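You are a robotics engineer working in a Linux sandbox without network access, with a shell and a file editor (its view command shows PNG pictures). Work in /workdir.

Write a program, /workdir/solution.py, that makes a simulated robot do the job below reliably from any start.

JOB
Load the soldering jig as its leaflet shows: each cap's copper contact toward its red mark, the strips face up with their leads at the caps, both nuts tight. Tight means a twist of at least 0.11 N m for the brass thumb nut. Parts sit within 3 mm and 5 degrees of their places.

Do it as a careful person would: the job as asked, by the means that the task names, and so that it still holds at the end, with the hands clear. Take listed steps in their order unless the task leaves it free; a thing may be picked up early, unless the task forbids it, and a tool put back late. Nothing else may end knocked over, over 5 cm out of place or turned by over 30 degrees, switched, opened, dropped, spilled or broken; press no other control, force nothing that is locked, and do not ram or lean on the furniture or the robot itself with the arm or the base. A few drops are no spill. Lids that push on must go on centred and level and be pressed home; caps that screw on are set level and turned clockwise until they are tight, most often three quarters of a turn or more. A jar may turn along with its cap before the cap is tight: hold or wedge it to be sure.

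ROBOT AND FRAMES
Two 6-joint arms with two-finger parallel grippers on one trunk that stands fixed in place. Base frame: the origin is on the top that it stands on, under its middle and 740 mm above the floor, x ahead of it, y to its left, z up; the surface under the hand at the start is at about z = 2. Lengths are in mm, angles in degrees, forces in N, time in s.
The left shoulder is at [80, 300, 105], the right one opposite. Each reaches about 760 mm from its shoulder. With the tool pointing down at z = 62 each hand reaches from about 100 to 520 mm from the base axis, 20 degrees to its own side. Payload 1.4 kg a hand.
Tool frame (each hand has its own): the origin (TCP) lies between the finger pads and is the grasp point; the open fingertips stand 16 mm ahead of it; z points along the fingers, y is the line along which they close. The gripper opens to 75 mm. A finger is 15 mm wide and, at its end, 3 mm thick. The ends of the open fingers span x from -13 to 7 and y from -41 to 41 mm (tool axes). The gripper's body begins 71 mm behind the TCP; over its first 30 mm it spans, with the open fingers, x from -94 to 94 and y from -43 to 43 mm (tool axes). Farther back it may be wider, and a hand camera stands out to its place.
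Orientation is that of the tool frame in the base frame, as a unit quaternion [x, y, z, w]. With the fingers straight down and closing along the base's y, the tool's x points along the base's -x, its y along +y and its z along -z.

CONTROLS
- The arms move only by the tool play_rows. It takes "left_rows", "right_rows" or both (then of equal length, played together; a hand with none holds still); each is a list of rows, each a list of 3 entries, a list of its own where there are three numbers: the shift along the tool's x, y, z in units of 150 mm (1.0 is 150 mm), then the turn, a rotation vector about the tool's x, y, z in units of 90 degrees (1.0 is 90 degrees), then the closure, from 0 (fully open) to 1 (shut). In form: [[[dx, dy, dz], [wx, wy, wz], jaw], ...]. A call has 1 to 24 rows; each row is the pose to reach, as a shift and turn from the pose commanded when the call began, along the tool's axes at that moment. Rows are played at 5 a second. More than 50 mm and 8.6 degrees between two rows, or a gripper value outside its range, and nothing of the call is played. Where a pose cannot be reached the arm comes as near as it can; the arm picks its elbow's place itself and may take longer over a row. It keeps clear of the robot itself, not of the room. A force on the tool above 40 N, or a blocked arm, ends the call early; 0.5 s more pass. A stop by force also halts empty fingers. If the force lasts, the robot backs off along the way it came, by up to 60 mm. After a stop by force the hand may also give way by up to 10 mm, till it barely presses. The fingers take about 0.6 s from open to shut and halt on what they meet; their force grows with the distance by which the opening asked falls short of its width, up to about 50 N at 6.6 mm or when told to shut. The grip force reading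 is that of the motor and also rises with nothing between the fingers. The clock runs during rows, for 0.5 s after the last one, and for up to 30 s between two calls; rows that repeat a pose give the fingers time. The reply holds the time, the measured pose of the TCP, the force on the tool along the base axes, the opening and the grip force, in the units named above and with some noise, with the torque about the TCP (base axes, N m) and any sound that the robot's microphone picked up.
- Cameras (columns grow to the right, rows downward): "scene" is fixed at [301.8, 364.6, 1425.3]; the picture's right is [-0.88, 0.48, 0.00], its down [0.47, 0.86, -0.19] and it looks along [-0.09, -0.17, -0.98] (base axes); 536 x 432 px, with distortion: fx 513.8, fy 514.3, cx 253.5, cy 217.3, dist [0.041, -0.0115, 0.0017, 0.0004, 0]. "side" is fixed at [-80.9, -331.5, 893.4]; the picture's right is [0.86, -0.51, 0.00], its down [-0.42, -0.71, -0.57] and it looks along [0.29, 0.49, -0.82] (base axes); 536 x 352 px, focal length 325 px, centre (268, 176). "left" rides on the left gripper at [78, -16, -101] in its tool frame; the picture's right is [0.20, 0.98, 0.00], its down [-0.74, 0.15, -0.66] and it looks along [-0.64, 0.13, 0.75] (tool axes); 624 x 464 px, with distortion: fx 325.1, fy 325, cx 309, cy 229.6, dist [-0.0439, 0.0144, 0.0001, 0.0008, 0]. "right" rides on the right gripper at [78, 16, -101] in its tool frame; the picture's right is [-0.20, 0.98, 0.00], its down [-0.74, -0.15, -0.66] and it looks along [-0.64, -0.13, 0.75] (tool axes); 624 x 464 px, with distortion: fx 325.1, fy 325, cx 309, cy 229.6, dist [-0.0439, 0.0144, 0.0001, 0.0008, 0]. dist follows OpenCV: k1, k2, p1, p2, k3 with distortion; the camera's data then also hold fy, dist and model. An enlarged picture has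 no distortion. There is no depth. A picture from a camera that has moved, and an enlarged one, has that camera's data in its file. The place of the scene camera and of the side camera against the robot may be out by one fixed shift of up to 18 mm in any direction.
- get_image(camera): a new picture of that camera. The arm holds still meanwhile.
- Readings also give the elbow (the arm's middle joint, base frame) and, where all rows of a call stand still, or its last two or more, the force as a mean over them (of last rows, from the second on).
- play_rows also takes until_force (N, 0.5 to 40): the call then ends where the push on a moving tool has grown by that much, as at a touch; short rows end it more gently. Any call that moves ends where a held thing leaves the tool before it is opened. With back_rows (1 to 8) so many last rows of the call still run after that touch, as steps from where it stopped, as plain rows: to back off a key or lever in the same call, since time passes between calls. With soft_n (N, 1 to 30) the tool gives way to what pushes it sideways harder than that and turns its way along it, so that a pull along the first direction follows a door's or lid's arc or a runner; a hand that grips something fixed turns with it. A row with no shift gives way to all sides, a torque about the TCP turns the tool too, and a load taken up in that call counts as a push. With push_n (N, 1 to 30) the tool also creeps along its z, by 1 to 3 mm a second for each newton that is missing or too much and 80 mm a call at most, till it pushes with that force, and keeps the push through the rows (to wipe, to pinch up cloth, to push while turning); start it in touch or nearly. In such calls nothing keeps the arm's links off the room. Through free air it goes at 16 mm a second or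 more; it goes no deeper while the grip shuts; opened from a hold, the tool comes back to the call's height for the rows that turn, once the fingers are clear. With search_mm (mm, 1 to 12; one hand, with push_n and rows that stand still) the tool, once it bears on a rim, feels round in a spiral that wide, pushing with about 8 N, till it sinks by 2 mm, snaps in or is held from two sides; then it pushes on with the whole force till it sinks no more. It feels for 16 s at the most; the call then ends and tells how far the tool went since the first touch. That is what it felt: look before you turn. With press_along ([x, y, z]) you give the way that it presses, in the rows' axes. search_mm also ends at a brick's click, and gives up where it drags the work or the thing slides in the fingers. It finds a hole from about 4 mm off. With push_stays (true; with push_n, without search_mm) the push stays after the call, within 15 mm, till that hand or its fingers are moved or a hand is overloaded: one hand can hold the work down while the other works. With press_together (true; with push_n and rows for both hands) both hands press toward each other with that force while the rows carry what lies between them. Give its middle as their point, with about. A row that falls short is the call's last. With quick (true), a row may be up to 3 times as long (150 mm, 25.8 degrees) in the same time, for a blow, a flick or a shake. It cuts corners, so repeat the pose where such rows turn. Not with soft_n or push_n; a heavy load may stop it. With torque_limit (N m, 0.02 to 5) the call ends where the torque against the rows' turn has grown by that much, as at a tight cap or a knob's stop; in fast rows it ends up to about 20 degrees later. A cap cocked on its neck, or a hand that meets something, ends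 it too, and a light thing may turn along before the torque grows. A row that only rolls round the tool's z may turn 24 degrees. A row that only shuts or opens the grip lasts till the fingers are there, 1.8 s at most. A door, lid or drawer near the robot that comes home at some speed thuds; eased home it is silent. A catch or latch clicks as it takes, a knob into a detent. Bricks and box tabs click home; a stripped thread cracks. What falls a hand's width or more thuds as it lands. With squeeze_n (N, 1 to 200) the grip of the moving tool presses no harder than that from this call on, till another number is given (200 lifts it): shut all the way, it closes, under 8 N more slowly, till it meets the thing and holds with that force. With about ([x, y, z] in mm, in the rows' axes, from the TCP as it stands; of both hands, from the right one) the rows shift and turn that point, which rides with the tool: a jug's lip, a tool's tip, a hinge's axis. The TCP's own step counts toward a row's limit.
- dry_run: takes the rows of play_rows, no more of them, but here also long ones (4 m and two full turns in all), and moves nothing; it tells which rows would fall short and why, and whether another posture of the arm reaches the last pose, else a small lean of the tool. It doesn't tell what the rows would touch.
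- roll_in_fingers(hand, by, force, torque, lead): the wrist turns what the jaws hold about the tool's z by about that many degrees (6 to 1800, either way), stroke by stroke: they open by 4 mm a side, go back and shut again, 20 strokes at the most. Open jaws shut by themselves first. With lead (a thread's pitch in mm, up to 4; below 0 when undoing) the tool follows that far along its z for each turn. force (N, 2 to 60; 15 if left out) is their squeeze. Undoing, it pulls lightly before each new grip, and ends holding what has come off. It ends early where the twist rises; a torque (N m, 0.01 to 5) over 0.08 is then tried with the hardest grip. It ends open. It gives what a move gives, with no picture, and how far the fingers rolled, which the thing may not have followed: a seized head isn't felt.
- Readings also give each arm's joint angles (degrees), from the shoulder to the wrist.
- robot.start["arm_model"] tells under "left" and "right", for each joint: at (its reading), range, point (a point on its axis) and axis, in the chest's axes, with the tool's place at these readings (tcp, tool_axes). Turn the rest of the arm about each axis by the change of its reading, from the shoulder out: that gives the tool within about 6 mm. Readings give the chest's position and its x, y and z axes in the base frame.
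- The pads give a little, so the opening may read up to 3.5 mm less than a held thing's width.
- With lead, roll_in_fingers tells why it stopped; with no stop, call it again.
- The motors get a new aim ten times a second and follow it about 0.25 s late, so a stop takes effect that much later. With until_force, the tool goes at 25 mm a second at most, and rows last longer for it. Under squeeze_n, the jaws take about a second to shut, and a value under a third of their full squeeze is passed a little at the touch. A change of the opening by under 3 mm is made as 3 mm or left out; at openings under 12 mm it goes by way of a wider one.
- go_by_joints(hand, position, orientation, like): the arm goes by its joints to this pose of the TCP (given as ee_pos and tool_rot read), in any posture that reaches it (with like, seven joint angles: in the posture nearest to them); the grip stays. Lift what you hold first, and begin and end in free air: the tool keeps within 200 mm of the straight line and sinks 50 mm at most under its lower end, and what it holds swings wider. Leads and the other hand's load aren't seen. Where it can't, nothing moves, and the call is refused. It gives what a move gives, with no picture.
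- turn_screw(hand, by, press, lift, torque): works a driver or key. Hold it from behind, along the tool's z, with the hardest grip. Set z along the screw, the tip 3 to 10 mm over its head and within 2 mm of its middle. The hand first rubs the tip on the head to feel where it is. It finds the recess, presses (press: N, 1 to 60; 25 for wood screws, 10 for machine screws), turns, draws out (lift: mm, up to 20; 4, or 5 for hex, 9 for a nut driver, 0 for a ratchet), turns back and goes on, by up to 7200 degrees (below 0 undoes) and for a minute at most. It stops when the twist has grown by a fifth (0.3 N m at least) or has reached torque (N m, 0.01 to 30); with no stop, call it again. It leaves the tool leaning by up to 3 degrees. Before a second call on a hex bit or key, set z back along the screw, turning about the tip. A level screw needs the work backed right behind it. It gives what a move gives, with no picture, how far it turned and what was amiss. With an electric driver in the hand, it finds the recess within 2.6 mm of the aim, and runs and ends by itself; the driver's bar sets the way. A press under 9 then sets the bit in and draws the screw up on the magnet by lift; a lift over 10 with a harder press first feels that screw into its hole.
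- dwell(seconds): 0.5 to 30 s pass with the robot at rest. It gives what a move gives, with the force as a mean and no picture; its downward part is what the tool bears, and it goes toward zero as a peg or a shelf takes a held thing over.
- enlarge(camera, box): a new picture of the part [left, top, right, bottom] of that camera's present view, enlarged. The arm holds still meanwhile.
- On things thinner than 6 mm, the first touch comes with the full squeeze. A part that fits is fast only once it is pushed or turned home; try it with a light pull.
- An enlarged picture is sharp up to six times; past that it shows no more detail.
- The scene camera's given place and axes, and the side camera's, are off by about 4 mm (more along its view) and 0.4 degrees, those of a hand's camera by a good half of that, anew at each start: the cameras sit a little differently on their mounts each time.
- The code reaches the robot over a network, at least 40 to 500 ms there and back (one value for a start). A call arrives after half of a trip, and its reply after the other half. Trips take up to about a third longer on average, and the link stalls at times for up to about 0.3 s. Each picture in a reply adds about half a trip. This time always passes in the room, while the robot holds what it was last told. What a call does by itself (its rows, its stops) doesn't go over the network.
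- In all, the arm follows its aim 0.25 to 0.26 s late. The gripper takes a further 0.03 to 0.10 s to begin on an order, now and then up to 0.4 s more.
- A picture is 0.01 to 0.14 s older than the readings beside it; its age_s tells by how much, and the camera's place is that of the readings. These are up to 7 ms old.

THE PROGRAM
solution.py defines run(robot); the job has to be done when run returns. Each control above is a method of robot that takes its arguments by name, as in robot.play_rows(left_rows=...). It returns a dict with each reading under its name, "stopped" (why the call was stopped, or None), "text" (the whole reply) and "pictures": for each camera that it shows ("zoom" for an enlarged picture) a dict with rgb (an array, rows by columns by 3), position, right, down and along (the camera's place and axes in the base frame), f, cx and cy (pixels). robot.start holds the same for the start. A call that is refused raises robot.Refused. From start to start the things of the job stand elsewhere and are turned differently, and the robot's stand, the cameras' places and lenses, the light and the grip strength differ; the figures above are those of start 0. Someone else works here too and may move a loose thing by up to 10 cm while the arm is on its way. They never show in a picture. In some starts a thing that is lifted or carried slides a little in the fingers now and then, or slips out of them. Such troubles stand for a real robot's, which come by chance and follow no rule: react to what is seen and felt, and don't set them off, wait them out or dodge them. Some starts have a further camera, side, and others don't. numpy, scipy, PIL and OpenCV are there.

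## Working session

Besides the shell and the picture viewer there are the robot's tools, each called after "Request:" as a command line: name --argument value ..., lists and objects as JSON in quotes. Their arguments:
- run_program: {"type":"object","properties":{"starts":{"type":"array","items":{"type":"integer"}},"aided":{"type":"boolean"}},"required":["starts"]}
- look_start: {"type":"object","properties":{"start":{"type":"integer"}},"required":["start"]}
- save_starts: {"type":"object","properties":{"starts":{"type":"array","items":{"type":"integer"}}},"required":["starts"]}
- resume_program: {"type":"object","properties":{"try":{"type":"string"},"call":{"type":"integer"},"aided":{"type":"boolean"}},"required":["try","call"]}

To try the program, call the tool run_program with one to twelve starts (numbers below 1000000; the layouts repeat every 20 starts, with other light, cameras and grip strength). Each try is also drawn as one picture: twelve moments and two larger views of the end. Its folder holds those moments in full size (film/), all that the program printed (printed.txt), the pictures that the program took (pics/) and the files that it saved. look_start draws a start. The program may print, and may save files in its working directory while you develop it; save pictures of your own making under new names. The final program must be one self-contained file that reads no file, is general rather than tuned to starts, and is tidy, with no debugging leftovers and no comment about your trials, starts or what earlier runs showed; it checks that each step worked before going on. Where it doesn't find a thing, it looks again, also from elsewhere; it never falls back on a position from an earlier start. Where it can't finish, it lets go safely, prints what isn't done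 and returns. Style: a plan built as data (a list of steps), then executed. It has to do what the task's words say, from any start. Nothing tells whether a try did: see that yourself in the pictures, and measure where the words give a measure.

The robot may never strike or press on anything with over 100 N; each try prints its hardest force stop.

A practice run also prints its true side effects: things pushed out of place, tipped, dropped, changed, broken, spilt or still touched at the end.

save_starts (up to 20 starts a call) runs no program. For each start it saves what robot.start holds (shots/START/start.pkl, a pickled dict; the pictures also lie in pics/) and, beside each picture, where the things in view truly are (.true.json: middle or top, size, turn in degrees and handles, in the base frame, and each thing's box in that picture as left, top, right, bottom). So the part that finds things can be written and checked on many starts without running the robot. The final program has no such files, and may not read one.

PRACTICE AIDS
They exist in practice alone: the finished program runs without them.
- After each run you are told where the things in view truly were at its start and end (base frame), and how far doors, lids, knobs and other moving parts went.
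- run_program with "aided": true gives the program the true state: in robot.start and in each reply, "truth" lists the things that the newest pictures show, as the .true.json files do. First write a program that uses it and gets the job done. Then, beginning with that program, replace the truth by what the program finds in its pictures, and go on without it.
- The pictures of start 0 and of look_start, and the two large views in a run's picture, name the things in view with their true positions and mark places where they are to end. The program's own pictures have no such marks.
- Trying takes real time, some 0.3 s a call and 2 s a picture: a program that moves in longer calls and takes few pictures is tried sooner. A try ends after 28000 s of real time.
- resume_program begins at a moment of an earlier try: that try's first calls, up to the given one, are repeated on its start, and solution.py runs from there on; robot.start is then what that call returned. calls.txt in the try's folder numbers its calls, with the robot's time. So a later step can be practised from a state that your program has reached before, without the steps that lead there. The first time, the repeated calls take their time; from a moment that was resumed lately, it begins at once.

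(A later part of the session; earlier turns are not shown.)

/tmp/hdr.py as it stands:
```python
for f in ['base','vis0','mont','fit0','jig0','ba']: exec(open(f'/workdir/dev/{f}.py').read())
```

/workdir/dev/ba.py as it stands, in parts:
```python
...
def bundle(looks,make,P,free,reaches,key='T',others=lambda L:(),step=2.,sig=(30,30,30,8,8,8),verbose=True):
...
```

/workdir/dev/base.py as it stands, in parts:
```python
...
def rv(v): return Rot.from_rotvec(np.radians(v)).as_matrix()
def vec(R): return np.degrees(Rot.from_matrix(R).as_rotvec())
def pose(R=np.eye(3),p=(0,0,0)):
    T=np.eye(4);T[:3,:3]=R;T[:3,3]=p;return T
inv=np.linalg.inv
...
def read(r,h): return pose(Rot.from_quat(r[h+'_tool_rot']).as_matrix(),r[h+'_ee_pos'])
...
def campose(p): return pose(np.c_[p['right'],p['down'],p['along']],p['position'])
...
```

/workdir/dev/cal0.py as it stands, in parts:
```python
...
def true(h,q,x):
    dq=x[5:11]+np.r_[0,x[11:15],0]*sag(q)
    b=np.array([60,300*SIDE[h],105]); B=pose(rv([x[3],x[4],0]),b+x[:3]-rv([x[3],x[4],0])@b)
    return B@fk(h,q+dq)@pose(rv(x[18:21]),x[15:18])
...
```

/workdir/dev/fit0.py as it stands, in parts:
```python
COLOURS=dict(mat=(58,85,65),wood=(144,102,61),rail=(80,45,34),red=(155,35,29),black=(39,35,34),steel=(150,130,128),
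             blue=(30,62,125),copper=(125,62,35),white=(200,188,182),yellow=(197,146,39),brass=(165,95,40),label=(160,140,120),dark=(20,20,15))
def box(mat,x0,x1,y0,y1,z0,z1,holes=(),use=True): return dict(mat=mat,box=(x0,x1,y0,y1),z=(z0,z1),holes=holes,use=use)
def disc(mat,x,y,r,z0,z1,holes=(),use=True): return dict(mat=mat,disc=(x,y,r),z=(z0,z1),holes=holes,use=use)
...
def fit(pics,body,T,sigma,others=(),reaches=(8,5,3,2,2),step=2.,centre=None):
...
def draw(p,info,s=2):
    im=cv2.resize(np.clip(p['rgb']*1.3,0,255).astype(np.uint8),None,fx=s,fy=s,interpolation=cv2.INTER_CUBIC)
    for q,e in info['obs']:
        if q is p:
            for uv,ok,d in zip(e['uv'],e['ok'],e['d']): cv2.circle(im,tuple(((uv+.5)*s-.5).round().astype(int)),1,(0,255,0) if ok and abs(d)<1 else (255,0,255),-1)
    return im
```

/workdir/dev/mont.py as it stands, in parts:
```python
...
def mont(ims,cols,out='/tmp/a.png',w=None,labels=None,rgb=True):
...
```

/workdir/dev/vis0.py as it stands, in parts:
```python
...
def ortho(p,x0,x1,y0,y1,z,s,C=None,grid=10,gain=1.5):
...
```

View /tmp/a.png

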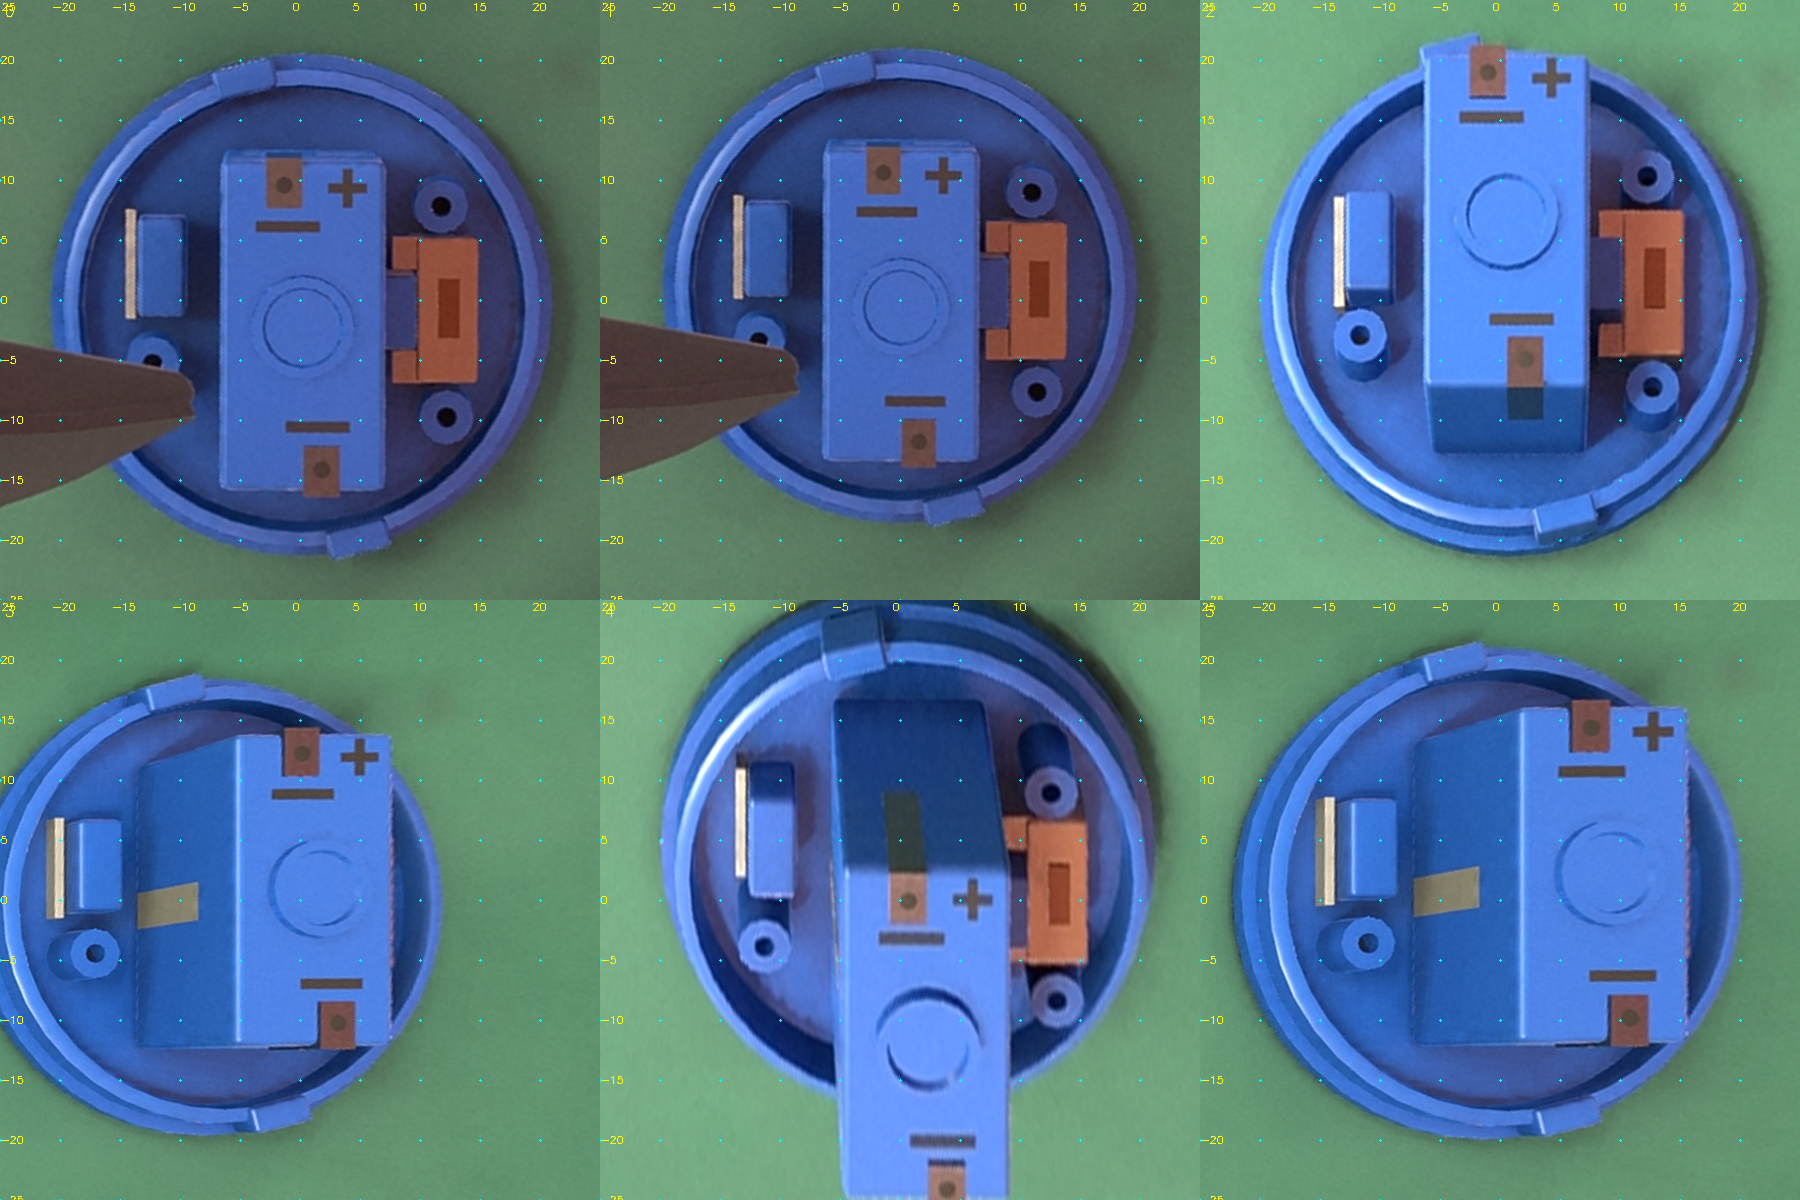

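View /tmp/b.png

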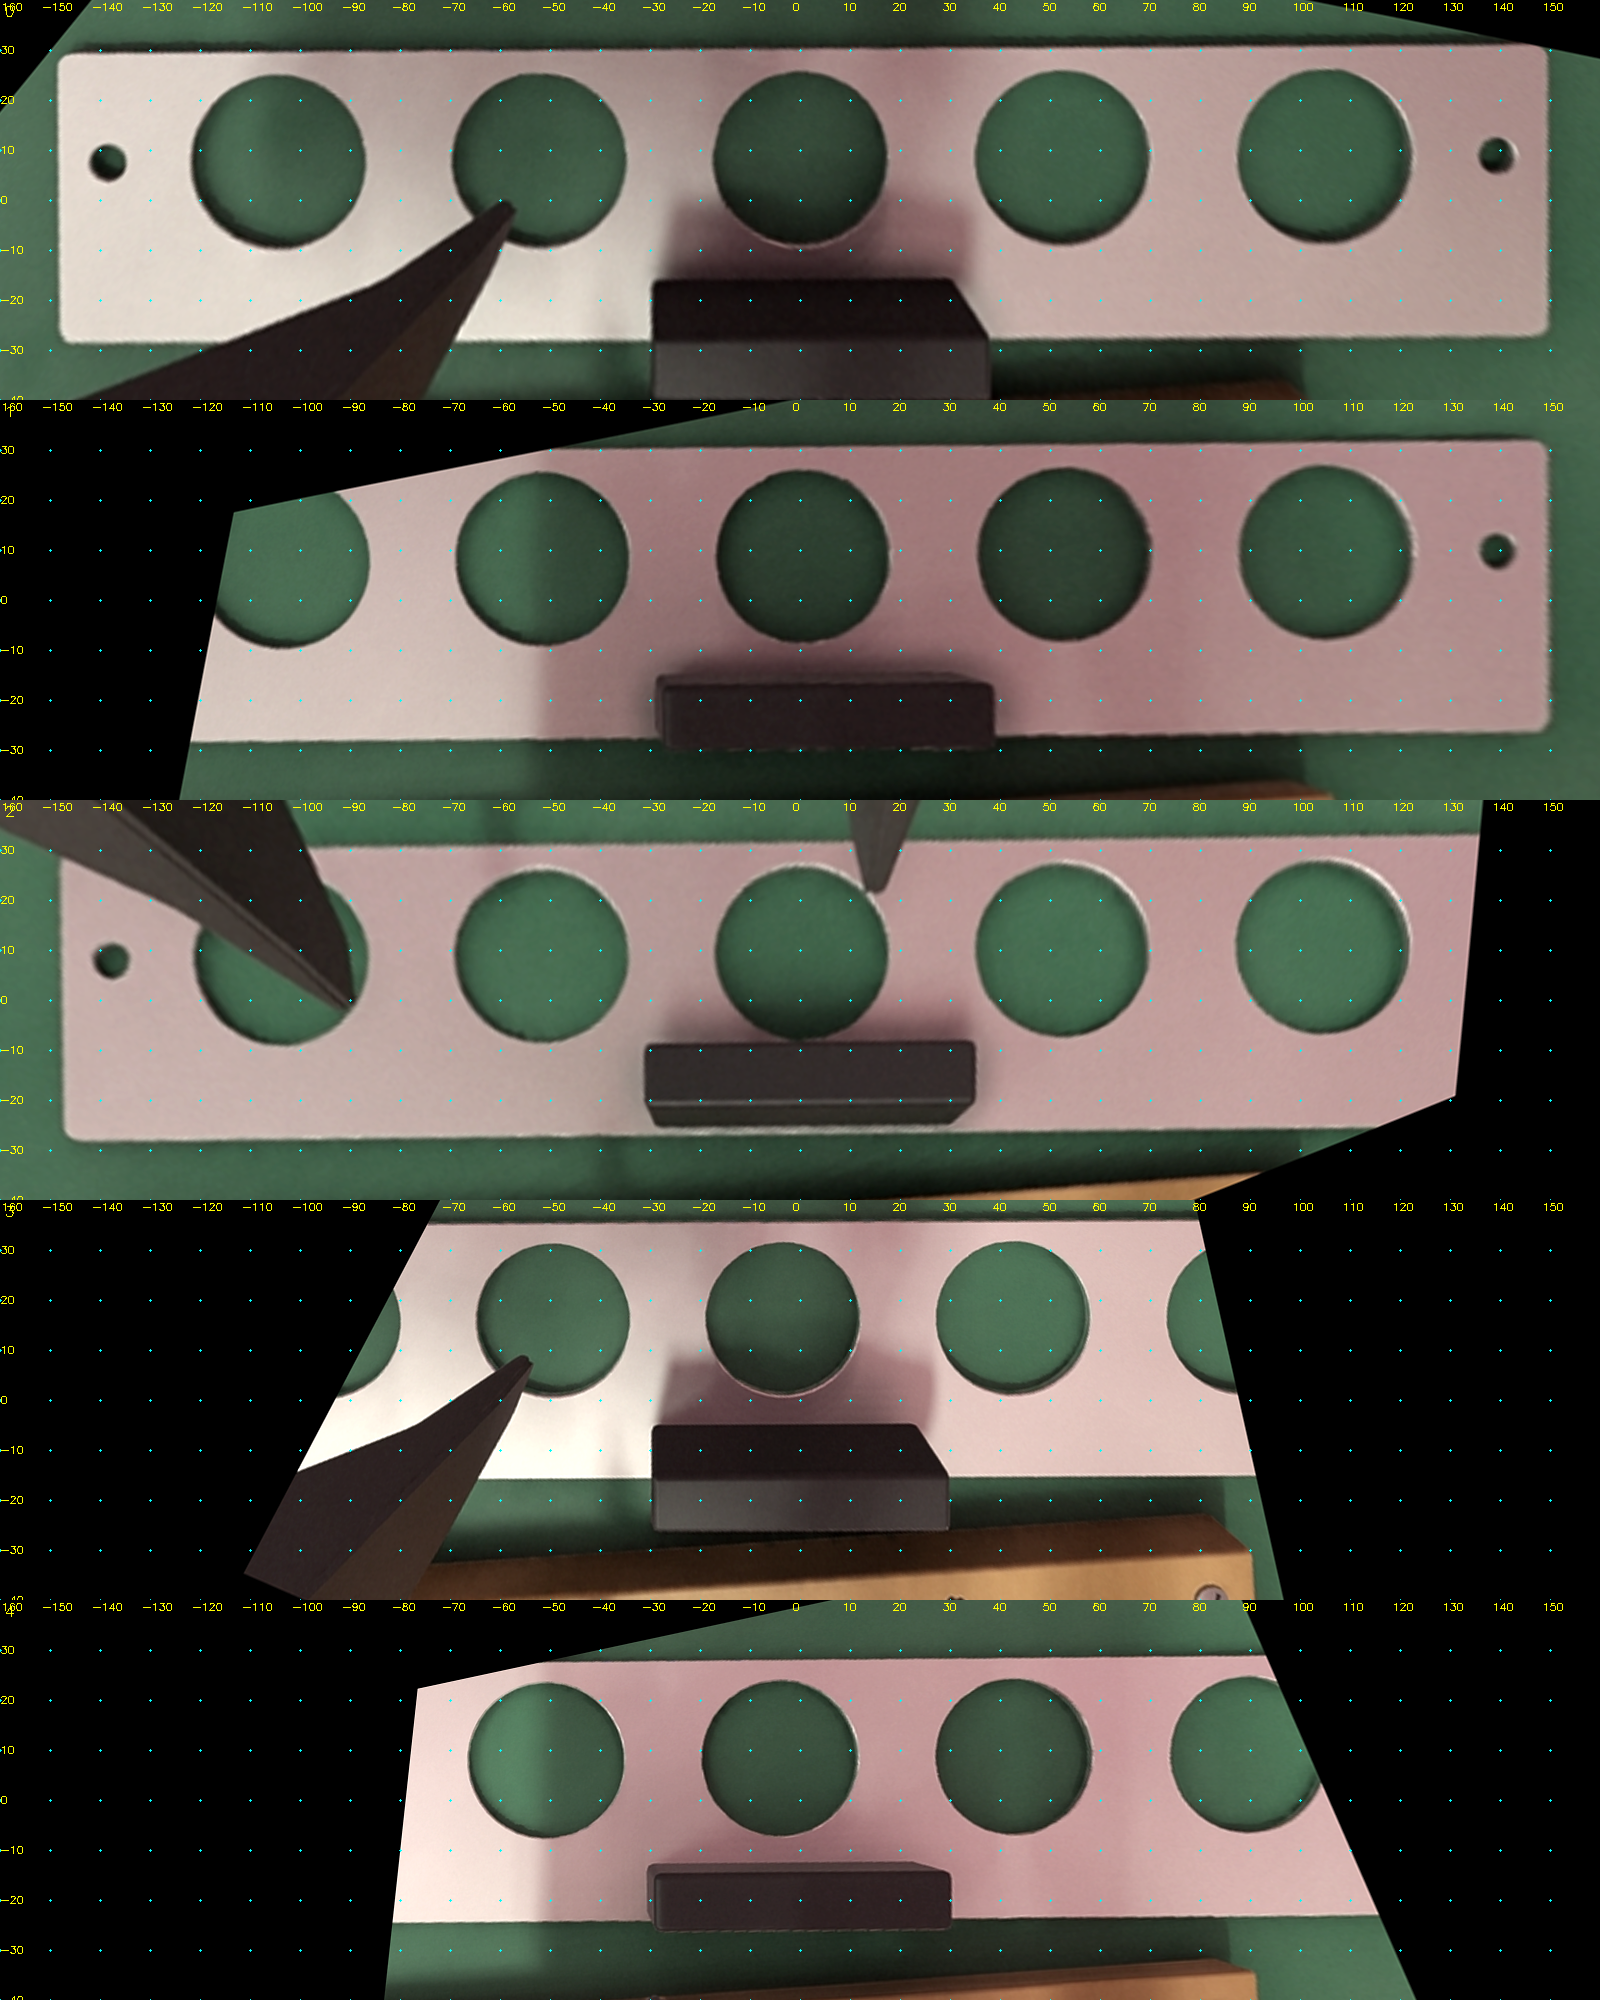

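```bash
cd /workdir; cat > /tmp/m3.py <<'E'
exec(open('/tmp/hdr.py').read())
G,CAL=pickle.load(open('/tmp/G.pkl','rb'))
COLOURS.update(blue=(40,70,140),copper=(115,62,48),ink=(42,42,50),tab=(135,120,115),brass=(175,110,45),knurl=(55,62,15),steel=(165,140,135))
def cap(P):
    g=type('P',(),P)
    return [disc('blue',0,0,g.r,0,g.z0),disc('blue',0,0,g.r1,g.z0,g.z1,[(0,0,18.3)]),box('blue',-g.bx,g.bx,-g.by,g.by,g.z0,g.zt),
      box('copper',g.c0,g.c1,-g.cy,g.cy,g.cz-.3,g.cz),
      box('copper',g.p0,g.p1,-g.py1,-g.py0,g.zt,g.zt+.05),box('copper',-g.p1,-g.p0,g.py0,g.py1,g.zt,g.zt+.05),
      box('ink',g.i0,g.i1,-g.iy1,-g.iy0,g.zt,g.zt+.05),box('ink',-g.i1,-g.i0,g.iy0,g.iy1,g.zt,g.zt+.05),
      box('tab',g.t0,g.t1,g.ty0,g.ty1,g.tz-.3,g.tz)]
P=dict(r=20.9,z0=1.5,r1=19.6,z1=4.5,bx=6.5,by=13.2,zt=13,c0=-14.7,c1=-10,cy=6,cz=4,p0=0,p1=3,py0=9.3,py1=13.2,i0=-1.3,i1=3.7,iy0=7.5,iy1=8.3,t0=13.8,t1=14.7,ty0=-8,ty1=1,tz=5)
looks=[dict(pics=L['pics'][1:],T=pose(rv([0,0,222]),[259.8,289.8,2])) for L in G['cap']]
for L in looks: L['T'],_=fit(L['pics'],cap(P),L['T'],(3,3,1,.3,.3,3),reaches=(14,8,5),step=.8)
P=bundle(looks,cap,P,[k for k in P if k not in('r',)],(5,4,3,2,2),step=.8,sig=(3,3,3,.1,.1,3))
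for L in looks: print(L['T'][:3,3],vec(L['T'][:3,:3]@rv([0,0,-222])))
mont([draw(L['pics'][0],L['info'],1) for L in looks],3)
def plate(P):
    g=type('P',(),P)
    return [box('steel',g.x0,g.x1,-g.y,g.y,1.45,1.5,[(0,y,g.r) for y in 52*np.arange(-2,3)]+[(0,s*g.py,g.pr) for s in(1,-1)]),box('black',g.h0,g.h1,-g.hy,g.hy,1.5,g.hz)]
P=dict(x0=-36,x1=22,y=148,r=17,py=138,pr=3.5,h0=-35,h1=-24,hy=30,hz=21)
looks=[dict(pics=L['pics'],T=pose(rv([0,0,86.3]),[366.5,211,2])) for L in G['plate']]
for L in looks: L['T'],_=fit(L['pics'][:1],plate(P),L['T'],(3,3,1,.3,.3,3),reaches=(8,5,3))
P=bundle(looks,plate,P,list(P),(5,4,3,2,2),sig=(3,3,3,.3,.3,3))
for L in looks: print(L['T'][:3,3],vec(L['T'][:3,:3]@rv([0,0,-86])))
def local(p,T,*a,**k): return ortho(p,*a,C=inv(T)@campose(p),**k)
T=pose(rv([0,0,0]),[312,-256,24])
ims=[local(G['strip'][i]['pics'][k],T,-110,110,-25,25,1.5,8,gain=1.1,grid=5) for i,k in ((4,1),(3,1),(1,1))]
T=pose(rv([0,0,0]),[367,-191,2])
ims+=[local(G['bar'][i]['pics'][0],T,-160,160,-36,36,14,5.5,gain=1.1,grid=10) for i in range(2)]
mont(ims,1,'/tmp/b.png')
E
python3 /tmp/m3.py
```

```text
5 988 1668 0.418 maxstep 0.86
4 1207 1655 0.412 maxstep 0.23
3 1285 1664 0.402 maxstep 0.13
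2 1329 1687 0.399 maxstep 0.06
2 1334 1718 0.384 maxstep 0.05
{'r': 20.9, 'z0': 1.73, 'r1': 20.04, 'z1': 3.18, 'bx': 6.23, 'by': 12.79, 'zt': 12.3, 'c0': -14.53, 'c1': -9.6, 'cy': 6.08, 'cz': 4.21, 'p0': 0.11, 'p1': 2.97, 'py0': 9.35, 'py1': 13.35, 'i0': -1.28, 'i1': 3.75, 'iy0': 7.47, 'iy1': 8.32, 't0': 13.8, 't1': 14.51, 'ty0': -8.18, 'ty1': 0.73, 'tz': 4.33}
[260.68 290.87   2.38] [-0.37  0.32 -0.11]
[259.59 291.44   2.31] [1.26 0.76 0.01]
[259.4  291.26   2.25] [ 0.22 -0.19 -0.45]
[260.15 289.53   2.93] [ 0.18 -0.06 -0.42]
[258.74 289.81   4.28] [ 0.37 -0.47  2.21]
[259.7  290.96   2.39] [-0.12  0.82 -0.06]
5 4157 5864 0.42 maxstep 1.03
4 4925 5886 0.341 maxstep 0.15
3 5012 5870 0.329 maxstep 0.04
2 5044 5871 0.326 maxstep 0.04
2 5017 5869 0.317 maxstep 0.03
{'x0': -36.01, 'x1': 21.97, 'y': 148.03, 'r': 17.34, 'py': 138.02, 'pr': 3.54, 'h0': -34.49, 'h1': -23.97, 'hy': 29.61, 'hz': 22.26}
[366.86 212.32   2.77] [ 0.37 -0.02  0.64]
[367.17 212.71   2.4 ] [ 0.29 -0.4   0.79]
[366.5  211.55   3.33] [ 0.25 -0.28  0.39]
[367.07 211.58   2.74] [ 0.11 -0.44  0.46]
[366.25 211.89   2.82] [ 0.19 -0.37  0.41]
```

View /tmp/a.png

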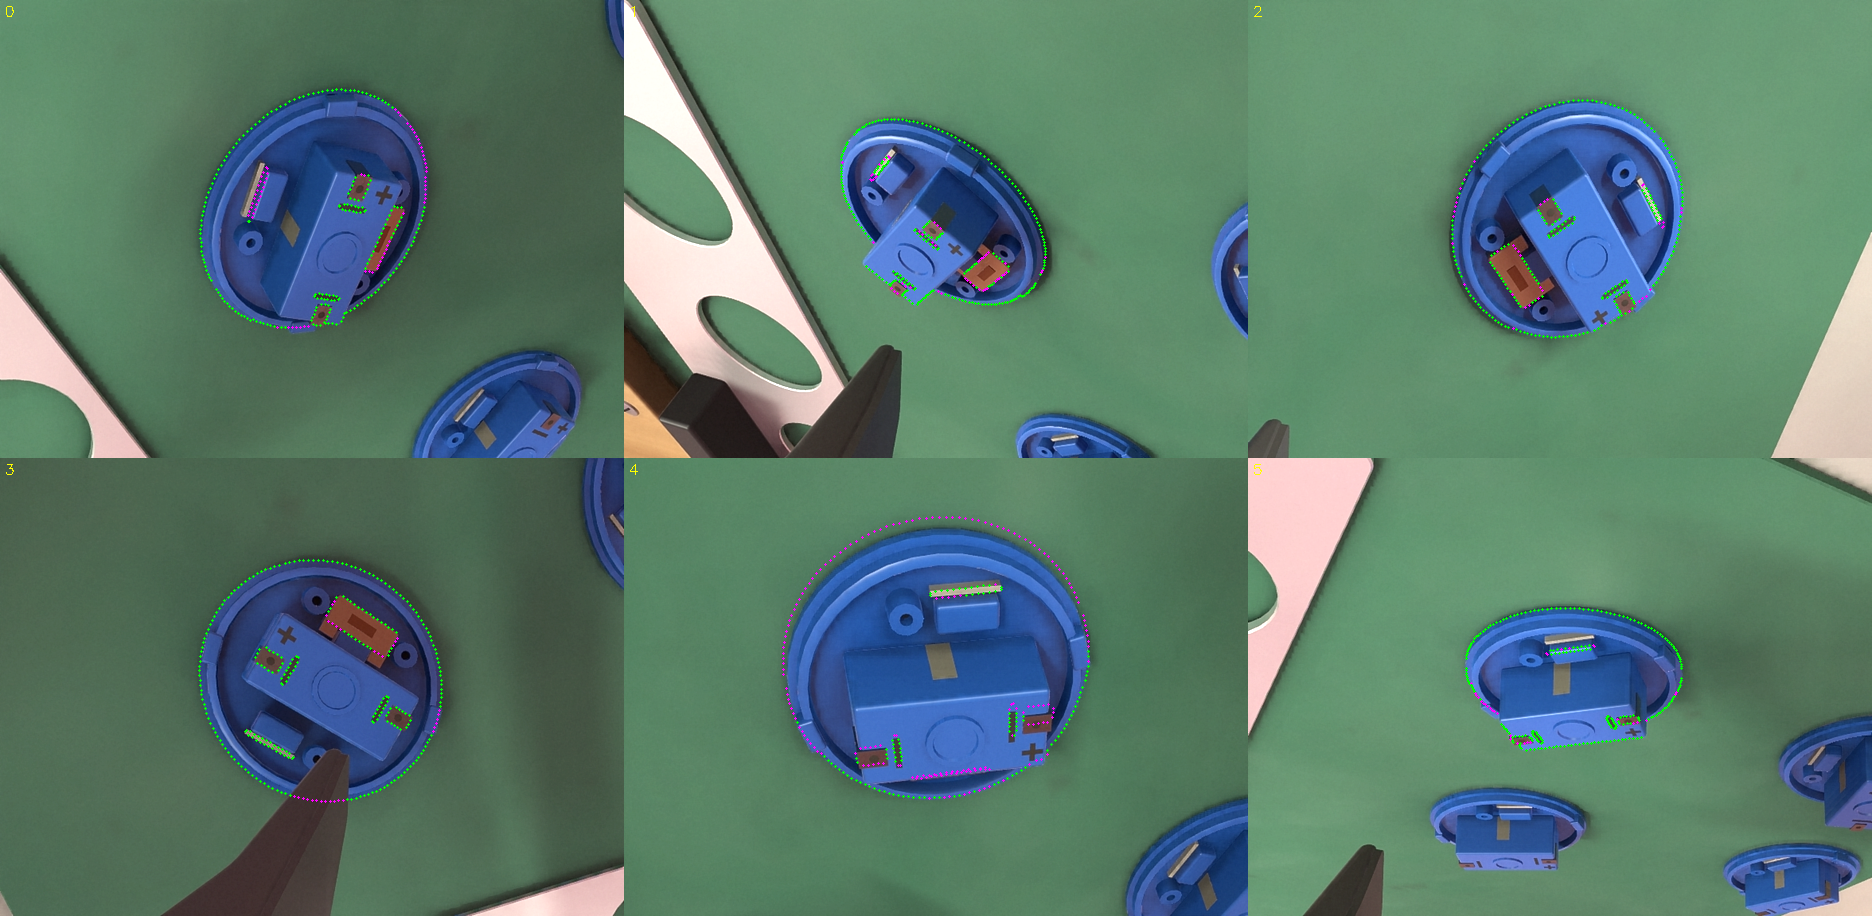

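View /tmp/b.png

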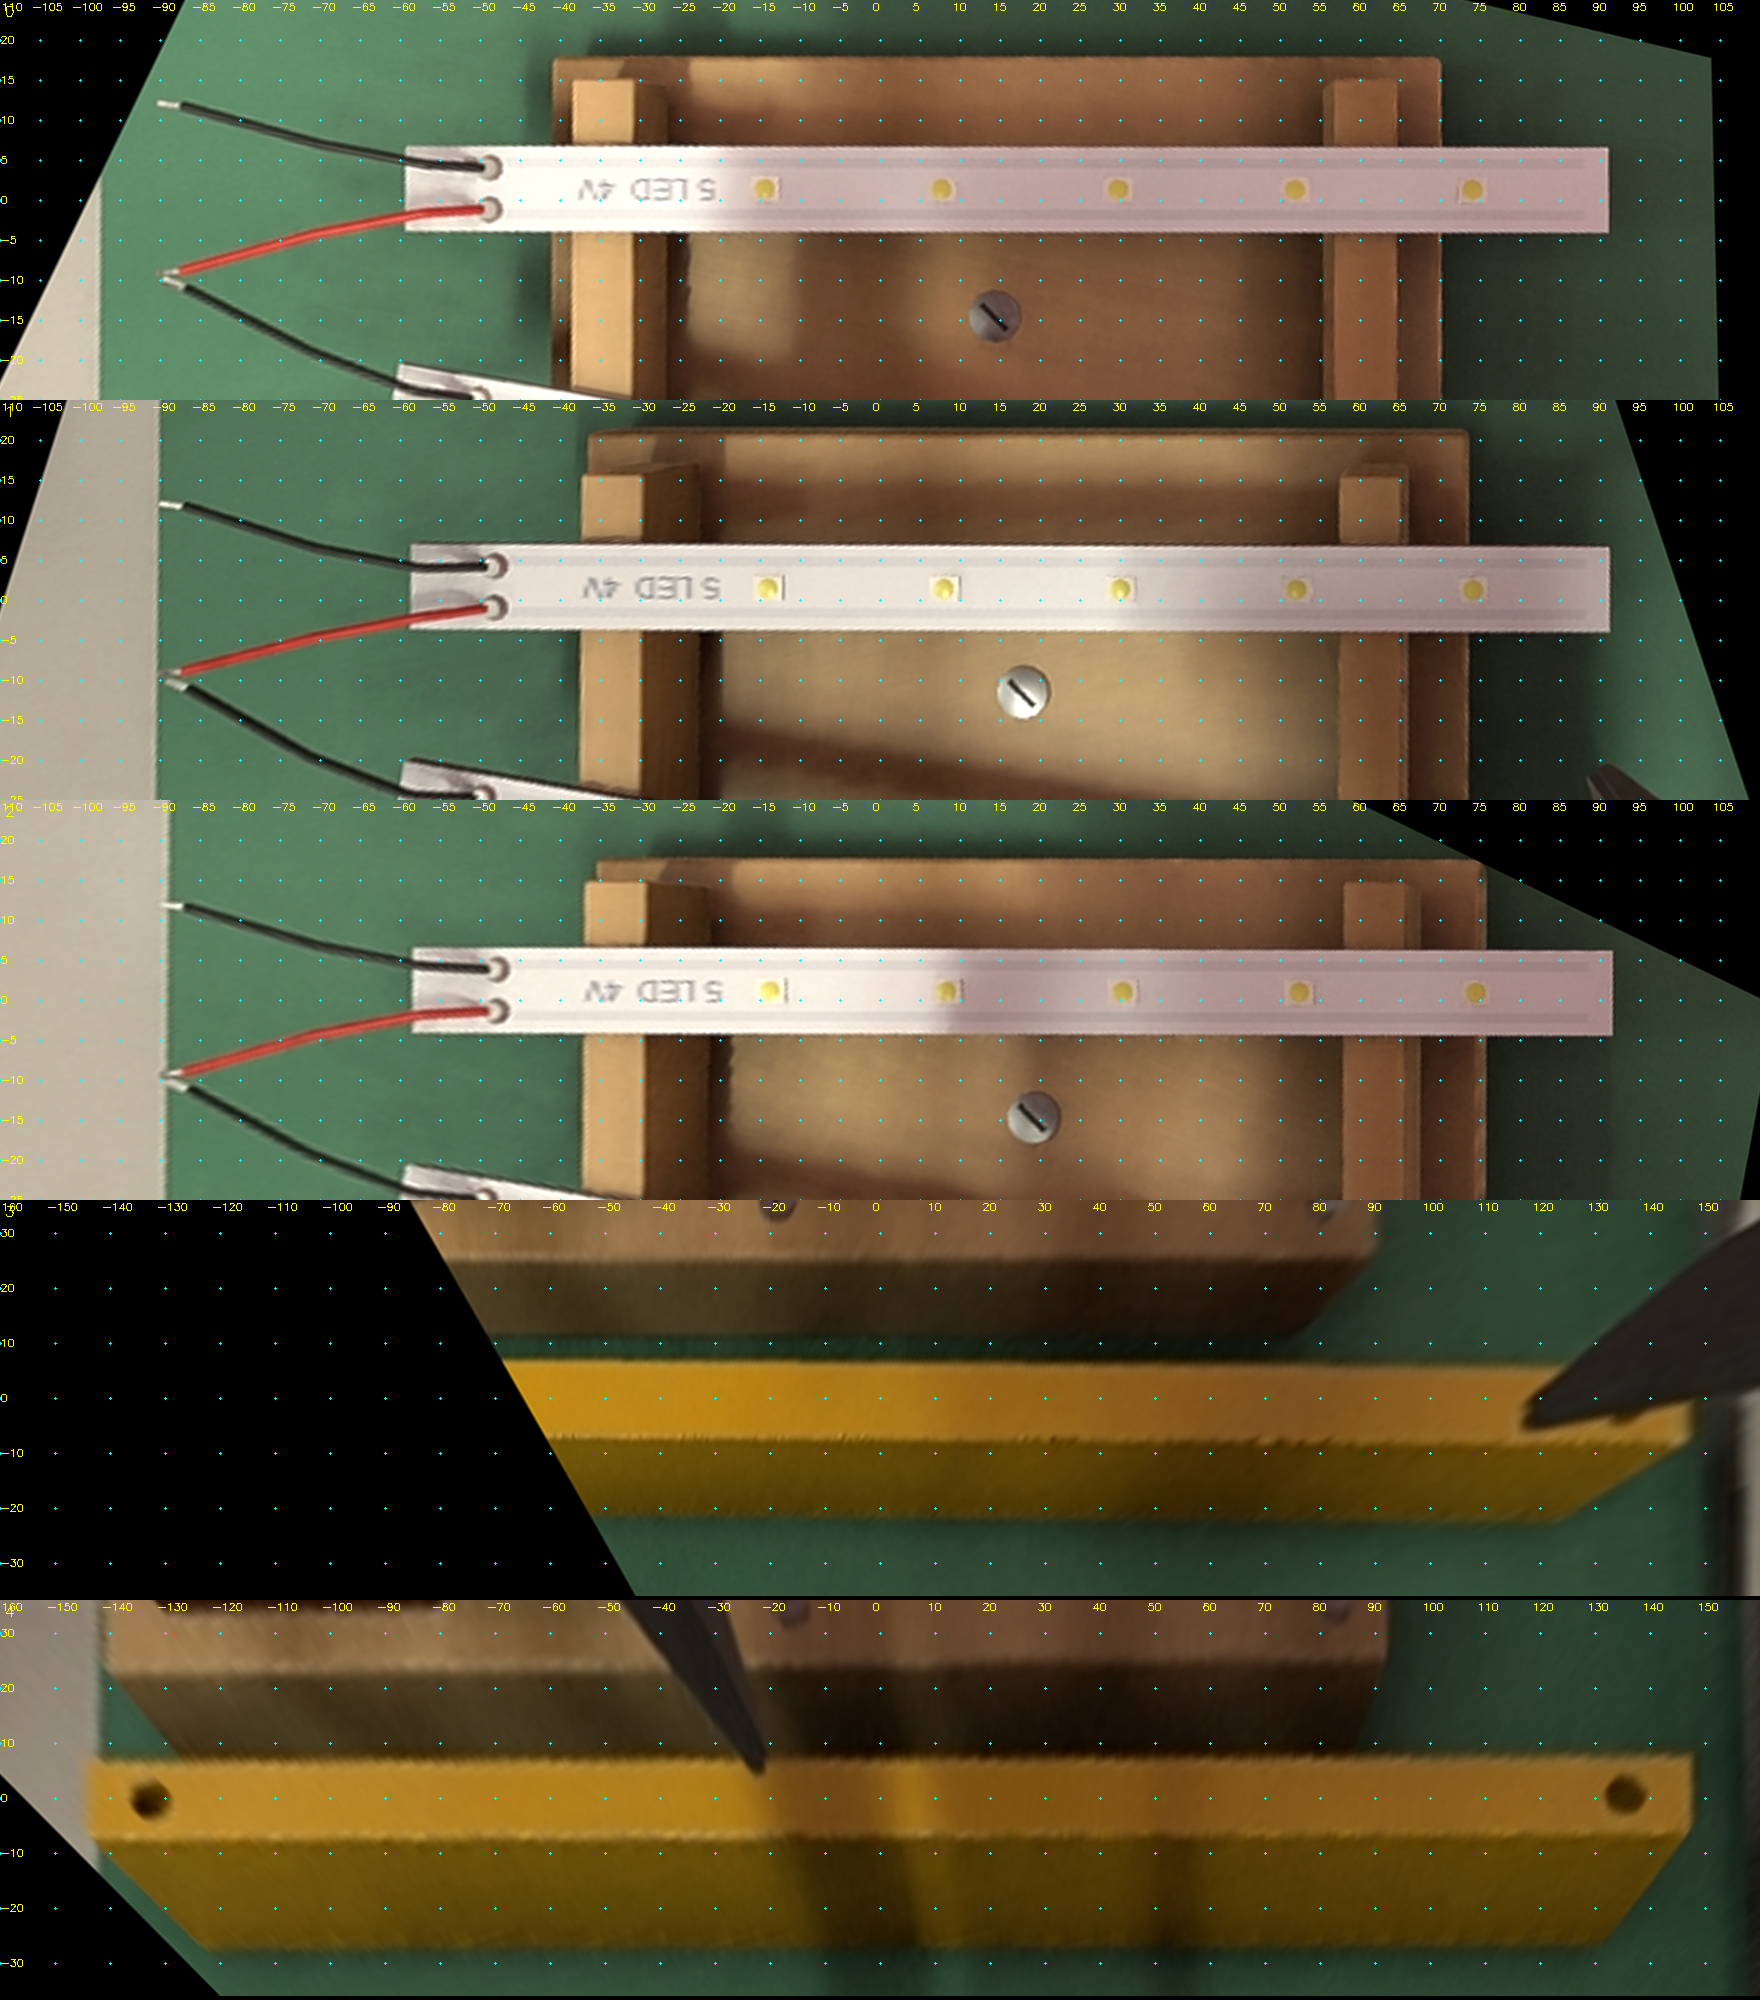

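```bash
cd /workdir; cat > /tmp/v.py <<'E'
exec(open('/tmp/hdr.py').read())
S=[pickle.load(open(f'shots/{i}/start.pkl','rb')) for i in range(20)]
print({k:v for k,v in S[0].items() if k not in('pictures','text','arm_model')}); print({k:v for k,v in S[0]['pictures']['left'].items() if k!='rgb'})
ims=[]
for i,h in((5,'left'),(18,'left'),(11,'right')):
    s=S[i]; T=read(s,h); p=s['pictures']['scene']; x,y,z=T[:3,3].round()
    ims.append(ortho(p,x-250,x+110,y-180,y+180,z+90,1.8,grid=20,gain=2.5)); print(x,y,z,p['position'])
mont(ims,3)
for i in range(20):
    th={}
    for c in S[i]['pictures']:
        for t in json.load(open(f'shots/{i}/pics/000_{c}.true.json'))['things']: th[(t['name'],*t['centre'])]=t
    print(i,S[i]['pictures']['scene']['position'],[(t['name'][:9],t['centre'][:2],t['yaw']) for t in th.values() if t['name'] not in('blue switch cap','short led strip','keeper plate','pressure bar','scrap tray')], S[i]['left_ee_pos'])
E
python3 /tmp/v.py
```

```text
{'stopped': None, 'time': 0.0, 'left_ee_pos': [399.3, 296.8, 116.1], 'left_tool_rot': [-0.004, 1.0, -0.004, 0.003], 'left_contact_force': [-0.8, -0.2, -0.4], 'left_wrist_torque': [-0.05, -0.04, 0.02], 'left_gripper_width': 75.0, 'left_finger_force': 0.0, 'left_joint angles': [0.2, 24.5, 0.0, 76.6, 78.4, 89.5, 0.8], 'left_elbow': [190.0, 299.1, 344.9], 'right_ee_pos': [399.2, -296.4, 130.5], 'right_tool_rot': [0.004, 1.0, 0.004, 0.003], 'right_contact_force': [-0.3, -0.5, 0.3], 'right_wrist_torque': [-0.02, 0.02, -0.04], 'right_gripper_width': 75.0, 'right_finger_force': 0.1, 'right_joint angles': [0.3, 24.8, 0.0, 73.0, 81.8, 89.5, 0.8], 'right_elbow': [191.1, -298.9, 345.0], 'chest position': [0.1, -0.0, 105.1], 'chest axes': [[1.0, 0.0, 0.0], [0.0, 1.0, 0.0], [0.0, 0.0, 1.0]]}
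{'position': array([321.6, 280.7, 215.8]), 'right': array([-0.21,  0.98, -0.01]), 'down': array([0.73, 0.17, 0.66]), 'along': array([ 0.65,  0.13, -0.75]), 'f': 325.1, 'cx': 309.0, 'cy': 229.6, 'fy': 325.0, 'dist': array([-0.04,  0.01,  0.  ,  0.  ,  0.  ]), 'model': 'radial', 'age_s': 0.023}
400.0 297.0 117.0 [ 596.5  -67.8 1092.7]
400.0 297.0 133.0 [ 440.    14.8 1120.3]
400.0 -297.0 131.0 [ 405.     7.  1087.8]
0 [ 301.8  364.6 1425.3] [('brass thu', [367.0, -42.0], -167.0), ('brass thu', [430.0, -183.0], 161.0), ('jig leafl', [546.0, 74.0], -86.0)] [399.3, 296.8, 116.1]
1 [ 447.8  362.6 1383.1] [('brass thu', [451.0, -259.0], -111.0), ('brass thu', [535.0, -280.0], -147.0), ('carton of', [580.0, 580.0], -87.0)] [399.9, 296.7, 123.2]
2 [-123.9  275.  1421.4] [('brass thu', [470.0, -136.0], 91.0), ('brass thu', [553.0, -162.0], -32.0), ('reflector', [325.0, -530.0], -90.0)] [399.7, 297.1, 130.3]
3 [  15.5 -141.  1082.2] [('brass thu', [434.0, -156.0], 177.0), ('brass thu', [545.0, -273.0], -76.0), ('reflector', [325.0, -580.0], -90.0)] [216.1, 508.3, 129.6]
4 [ 314.9  320.7 1063.9] [('brass thu', [382.0, -164.0], 109.0), ('brass thu', [446.0, -117.0], -19.0), ('jig leafl', [584.0, 140.0], -90.0)] [399.3, 296.5, 114.4]
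5 [ 596.5  -67.8 1092.7] [('brass thu', [498.0, -279.0], 81.0), ('brass thu', [599.0, -342.0], 120.0), ('carton of', [580.0, 580.0], -87.0)] [399.8, 296.6, 116.7]
6 [  14.3  369.4 1108.5] [('brass thu', [437.0, -34.0], -17.0), ('brass thu', [451.0, -180.0], -50.0), ('jig leafl', [634.0, 204.0], -89.0)] [399.8, 295.9, 130.1]
7 [ 406.2  -13.1 1137. ] [('brass thu', [560.0, -246.0], 58.0), ('brass thu', [576.0, -361.0], -82.0), ('carton of', [580.0, 580.0], -87.0)] [400.0, 296.3, 131.3]
8 [ 106.   372.  1461.2] [('brass thu', [409.0, -123.0], -120.0), ('brass thu', [591.0, -219.0], 164.0), ('jig leafl', [579.0, 128.0], -89.0)] [399.5, 296.2, 130.3]
9 [  29.4   -2.1 1076.6] [('brass thu', [436.0, -201.0], -8.0), ('brass thu', [497.0, -239.0], 16.0), ('flashligh', [325.0, -580.0], -90.0)] [215.1, 509.7, 130.4]
10 [-167.8  268.3 1350.8] [('brass thu', [456.0, -178.0], -73.0), ('brass thu', [522.0, -197.0], -69.0), ('jig leafl', [634.0, 90.0], -90.0)] [399.2, 296.2, 121.0]
11 [ 405.     7.  1087.8] [('brass thu', [447.0, -288.0], 63.0), ('brass thu', [498.0, -352.0], 111.0), ('jig leafl', [633.0, -72.0], -90.0)] [399.7, 296.8, 130.2]
12 [ 524.5  169.1 1416.7] [('brass thu', [473.0, -185.0], 175.0), ('brass thu', [562.0, -183.0], -6.0), ('jig leafl', [638.0, 112.0], -90.0)] [399.2, 296.4, 114.4]
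13 [ 260.   307.4 1460. ] [('brass thu', [346.0, -35.0], 72.0), ('brass thu', [409.0, -105.0], 36.0), ('jig leafl', [584.0, 129.0], -91.0)] [399.4, 296.3, 130.4]
14 [ 192.5  396.4 1416.3] [('brass thu', [464.0, -207.0], -74.0), ('brass thu', [577.0, -212.0], 138.0), ('jig leafl', [630.0, 56.0], -89.0)] [399.4, 296.4, 130.4]
15 [ 476.3  378.3 1406.8] [('brass thu', [572.0, -117.0], 11.0), ('brass thu', [453.0, -210.0], 157.0), ('jig leafl', [631.0, 151.0], -91.0)] [399.5, 296.5, 133.7]
16 [ -89.4  384.9 1376.5] [('brass thu', [502.0, -200.0], -45.0), ('brass thu', [569.0, -212.0], 41.0), ('jig leafl', [631.0, 84.0], -92.0)] [399.5, 296.7, 112.9]
17 [ 428.1  557.6 1327.1] [('brass thu', [378.0, -124.0], 99.0), ('brass thu', [481.0, -234.0], -79.0), ('jig leafl', [626.0, 98.0], -89.0)] [399.6, 296.8, 121.1]
18 [ 440.    14.8 1120.3] [('brass thu', [482.0, -251.0], -85.0), ('brass thu', [484.0, -382.0], 70.0), ('carton of', [580.0, 580.0], -87.0)] [400.0, 296.7, 133.1]
19 [  22.2  -91.4 1050.2] [('brass thu', [438.0, -250.0], 121.0), ('brass thu', [505.0, -252.0], -139.0), ('jig leafl', [634.0, 40.0], -90.0), ('carton of', [580.0, 630.0], -87.0)] [399.8, 296.4, 130.2]
```

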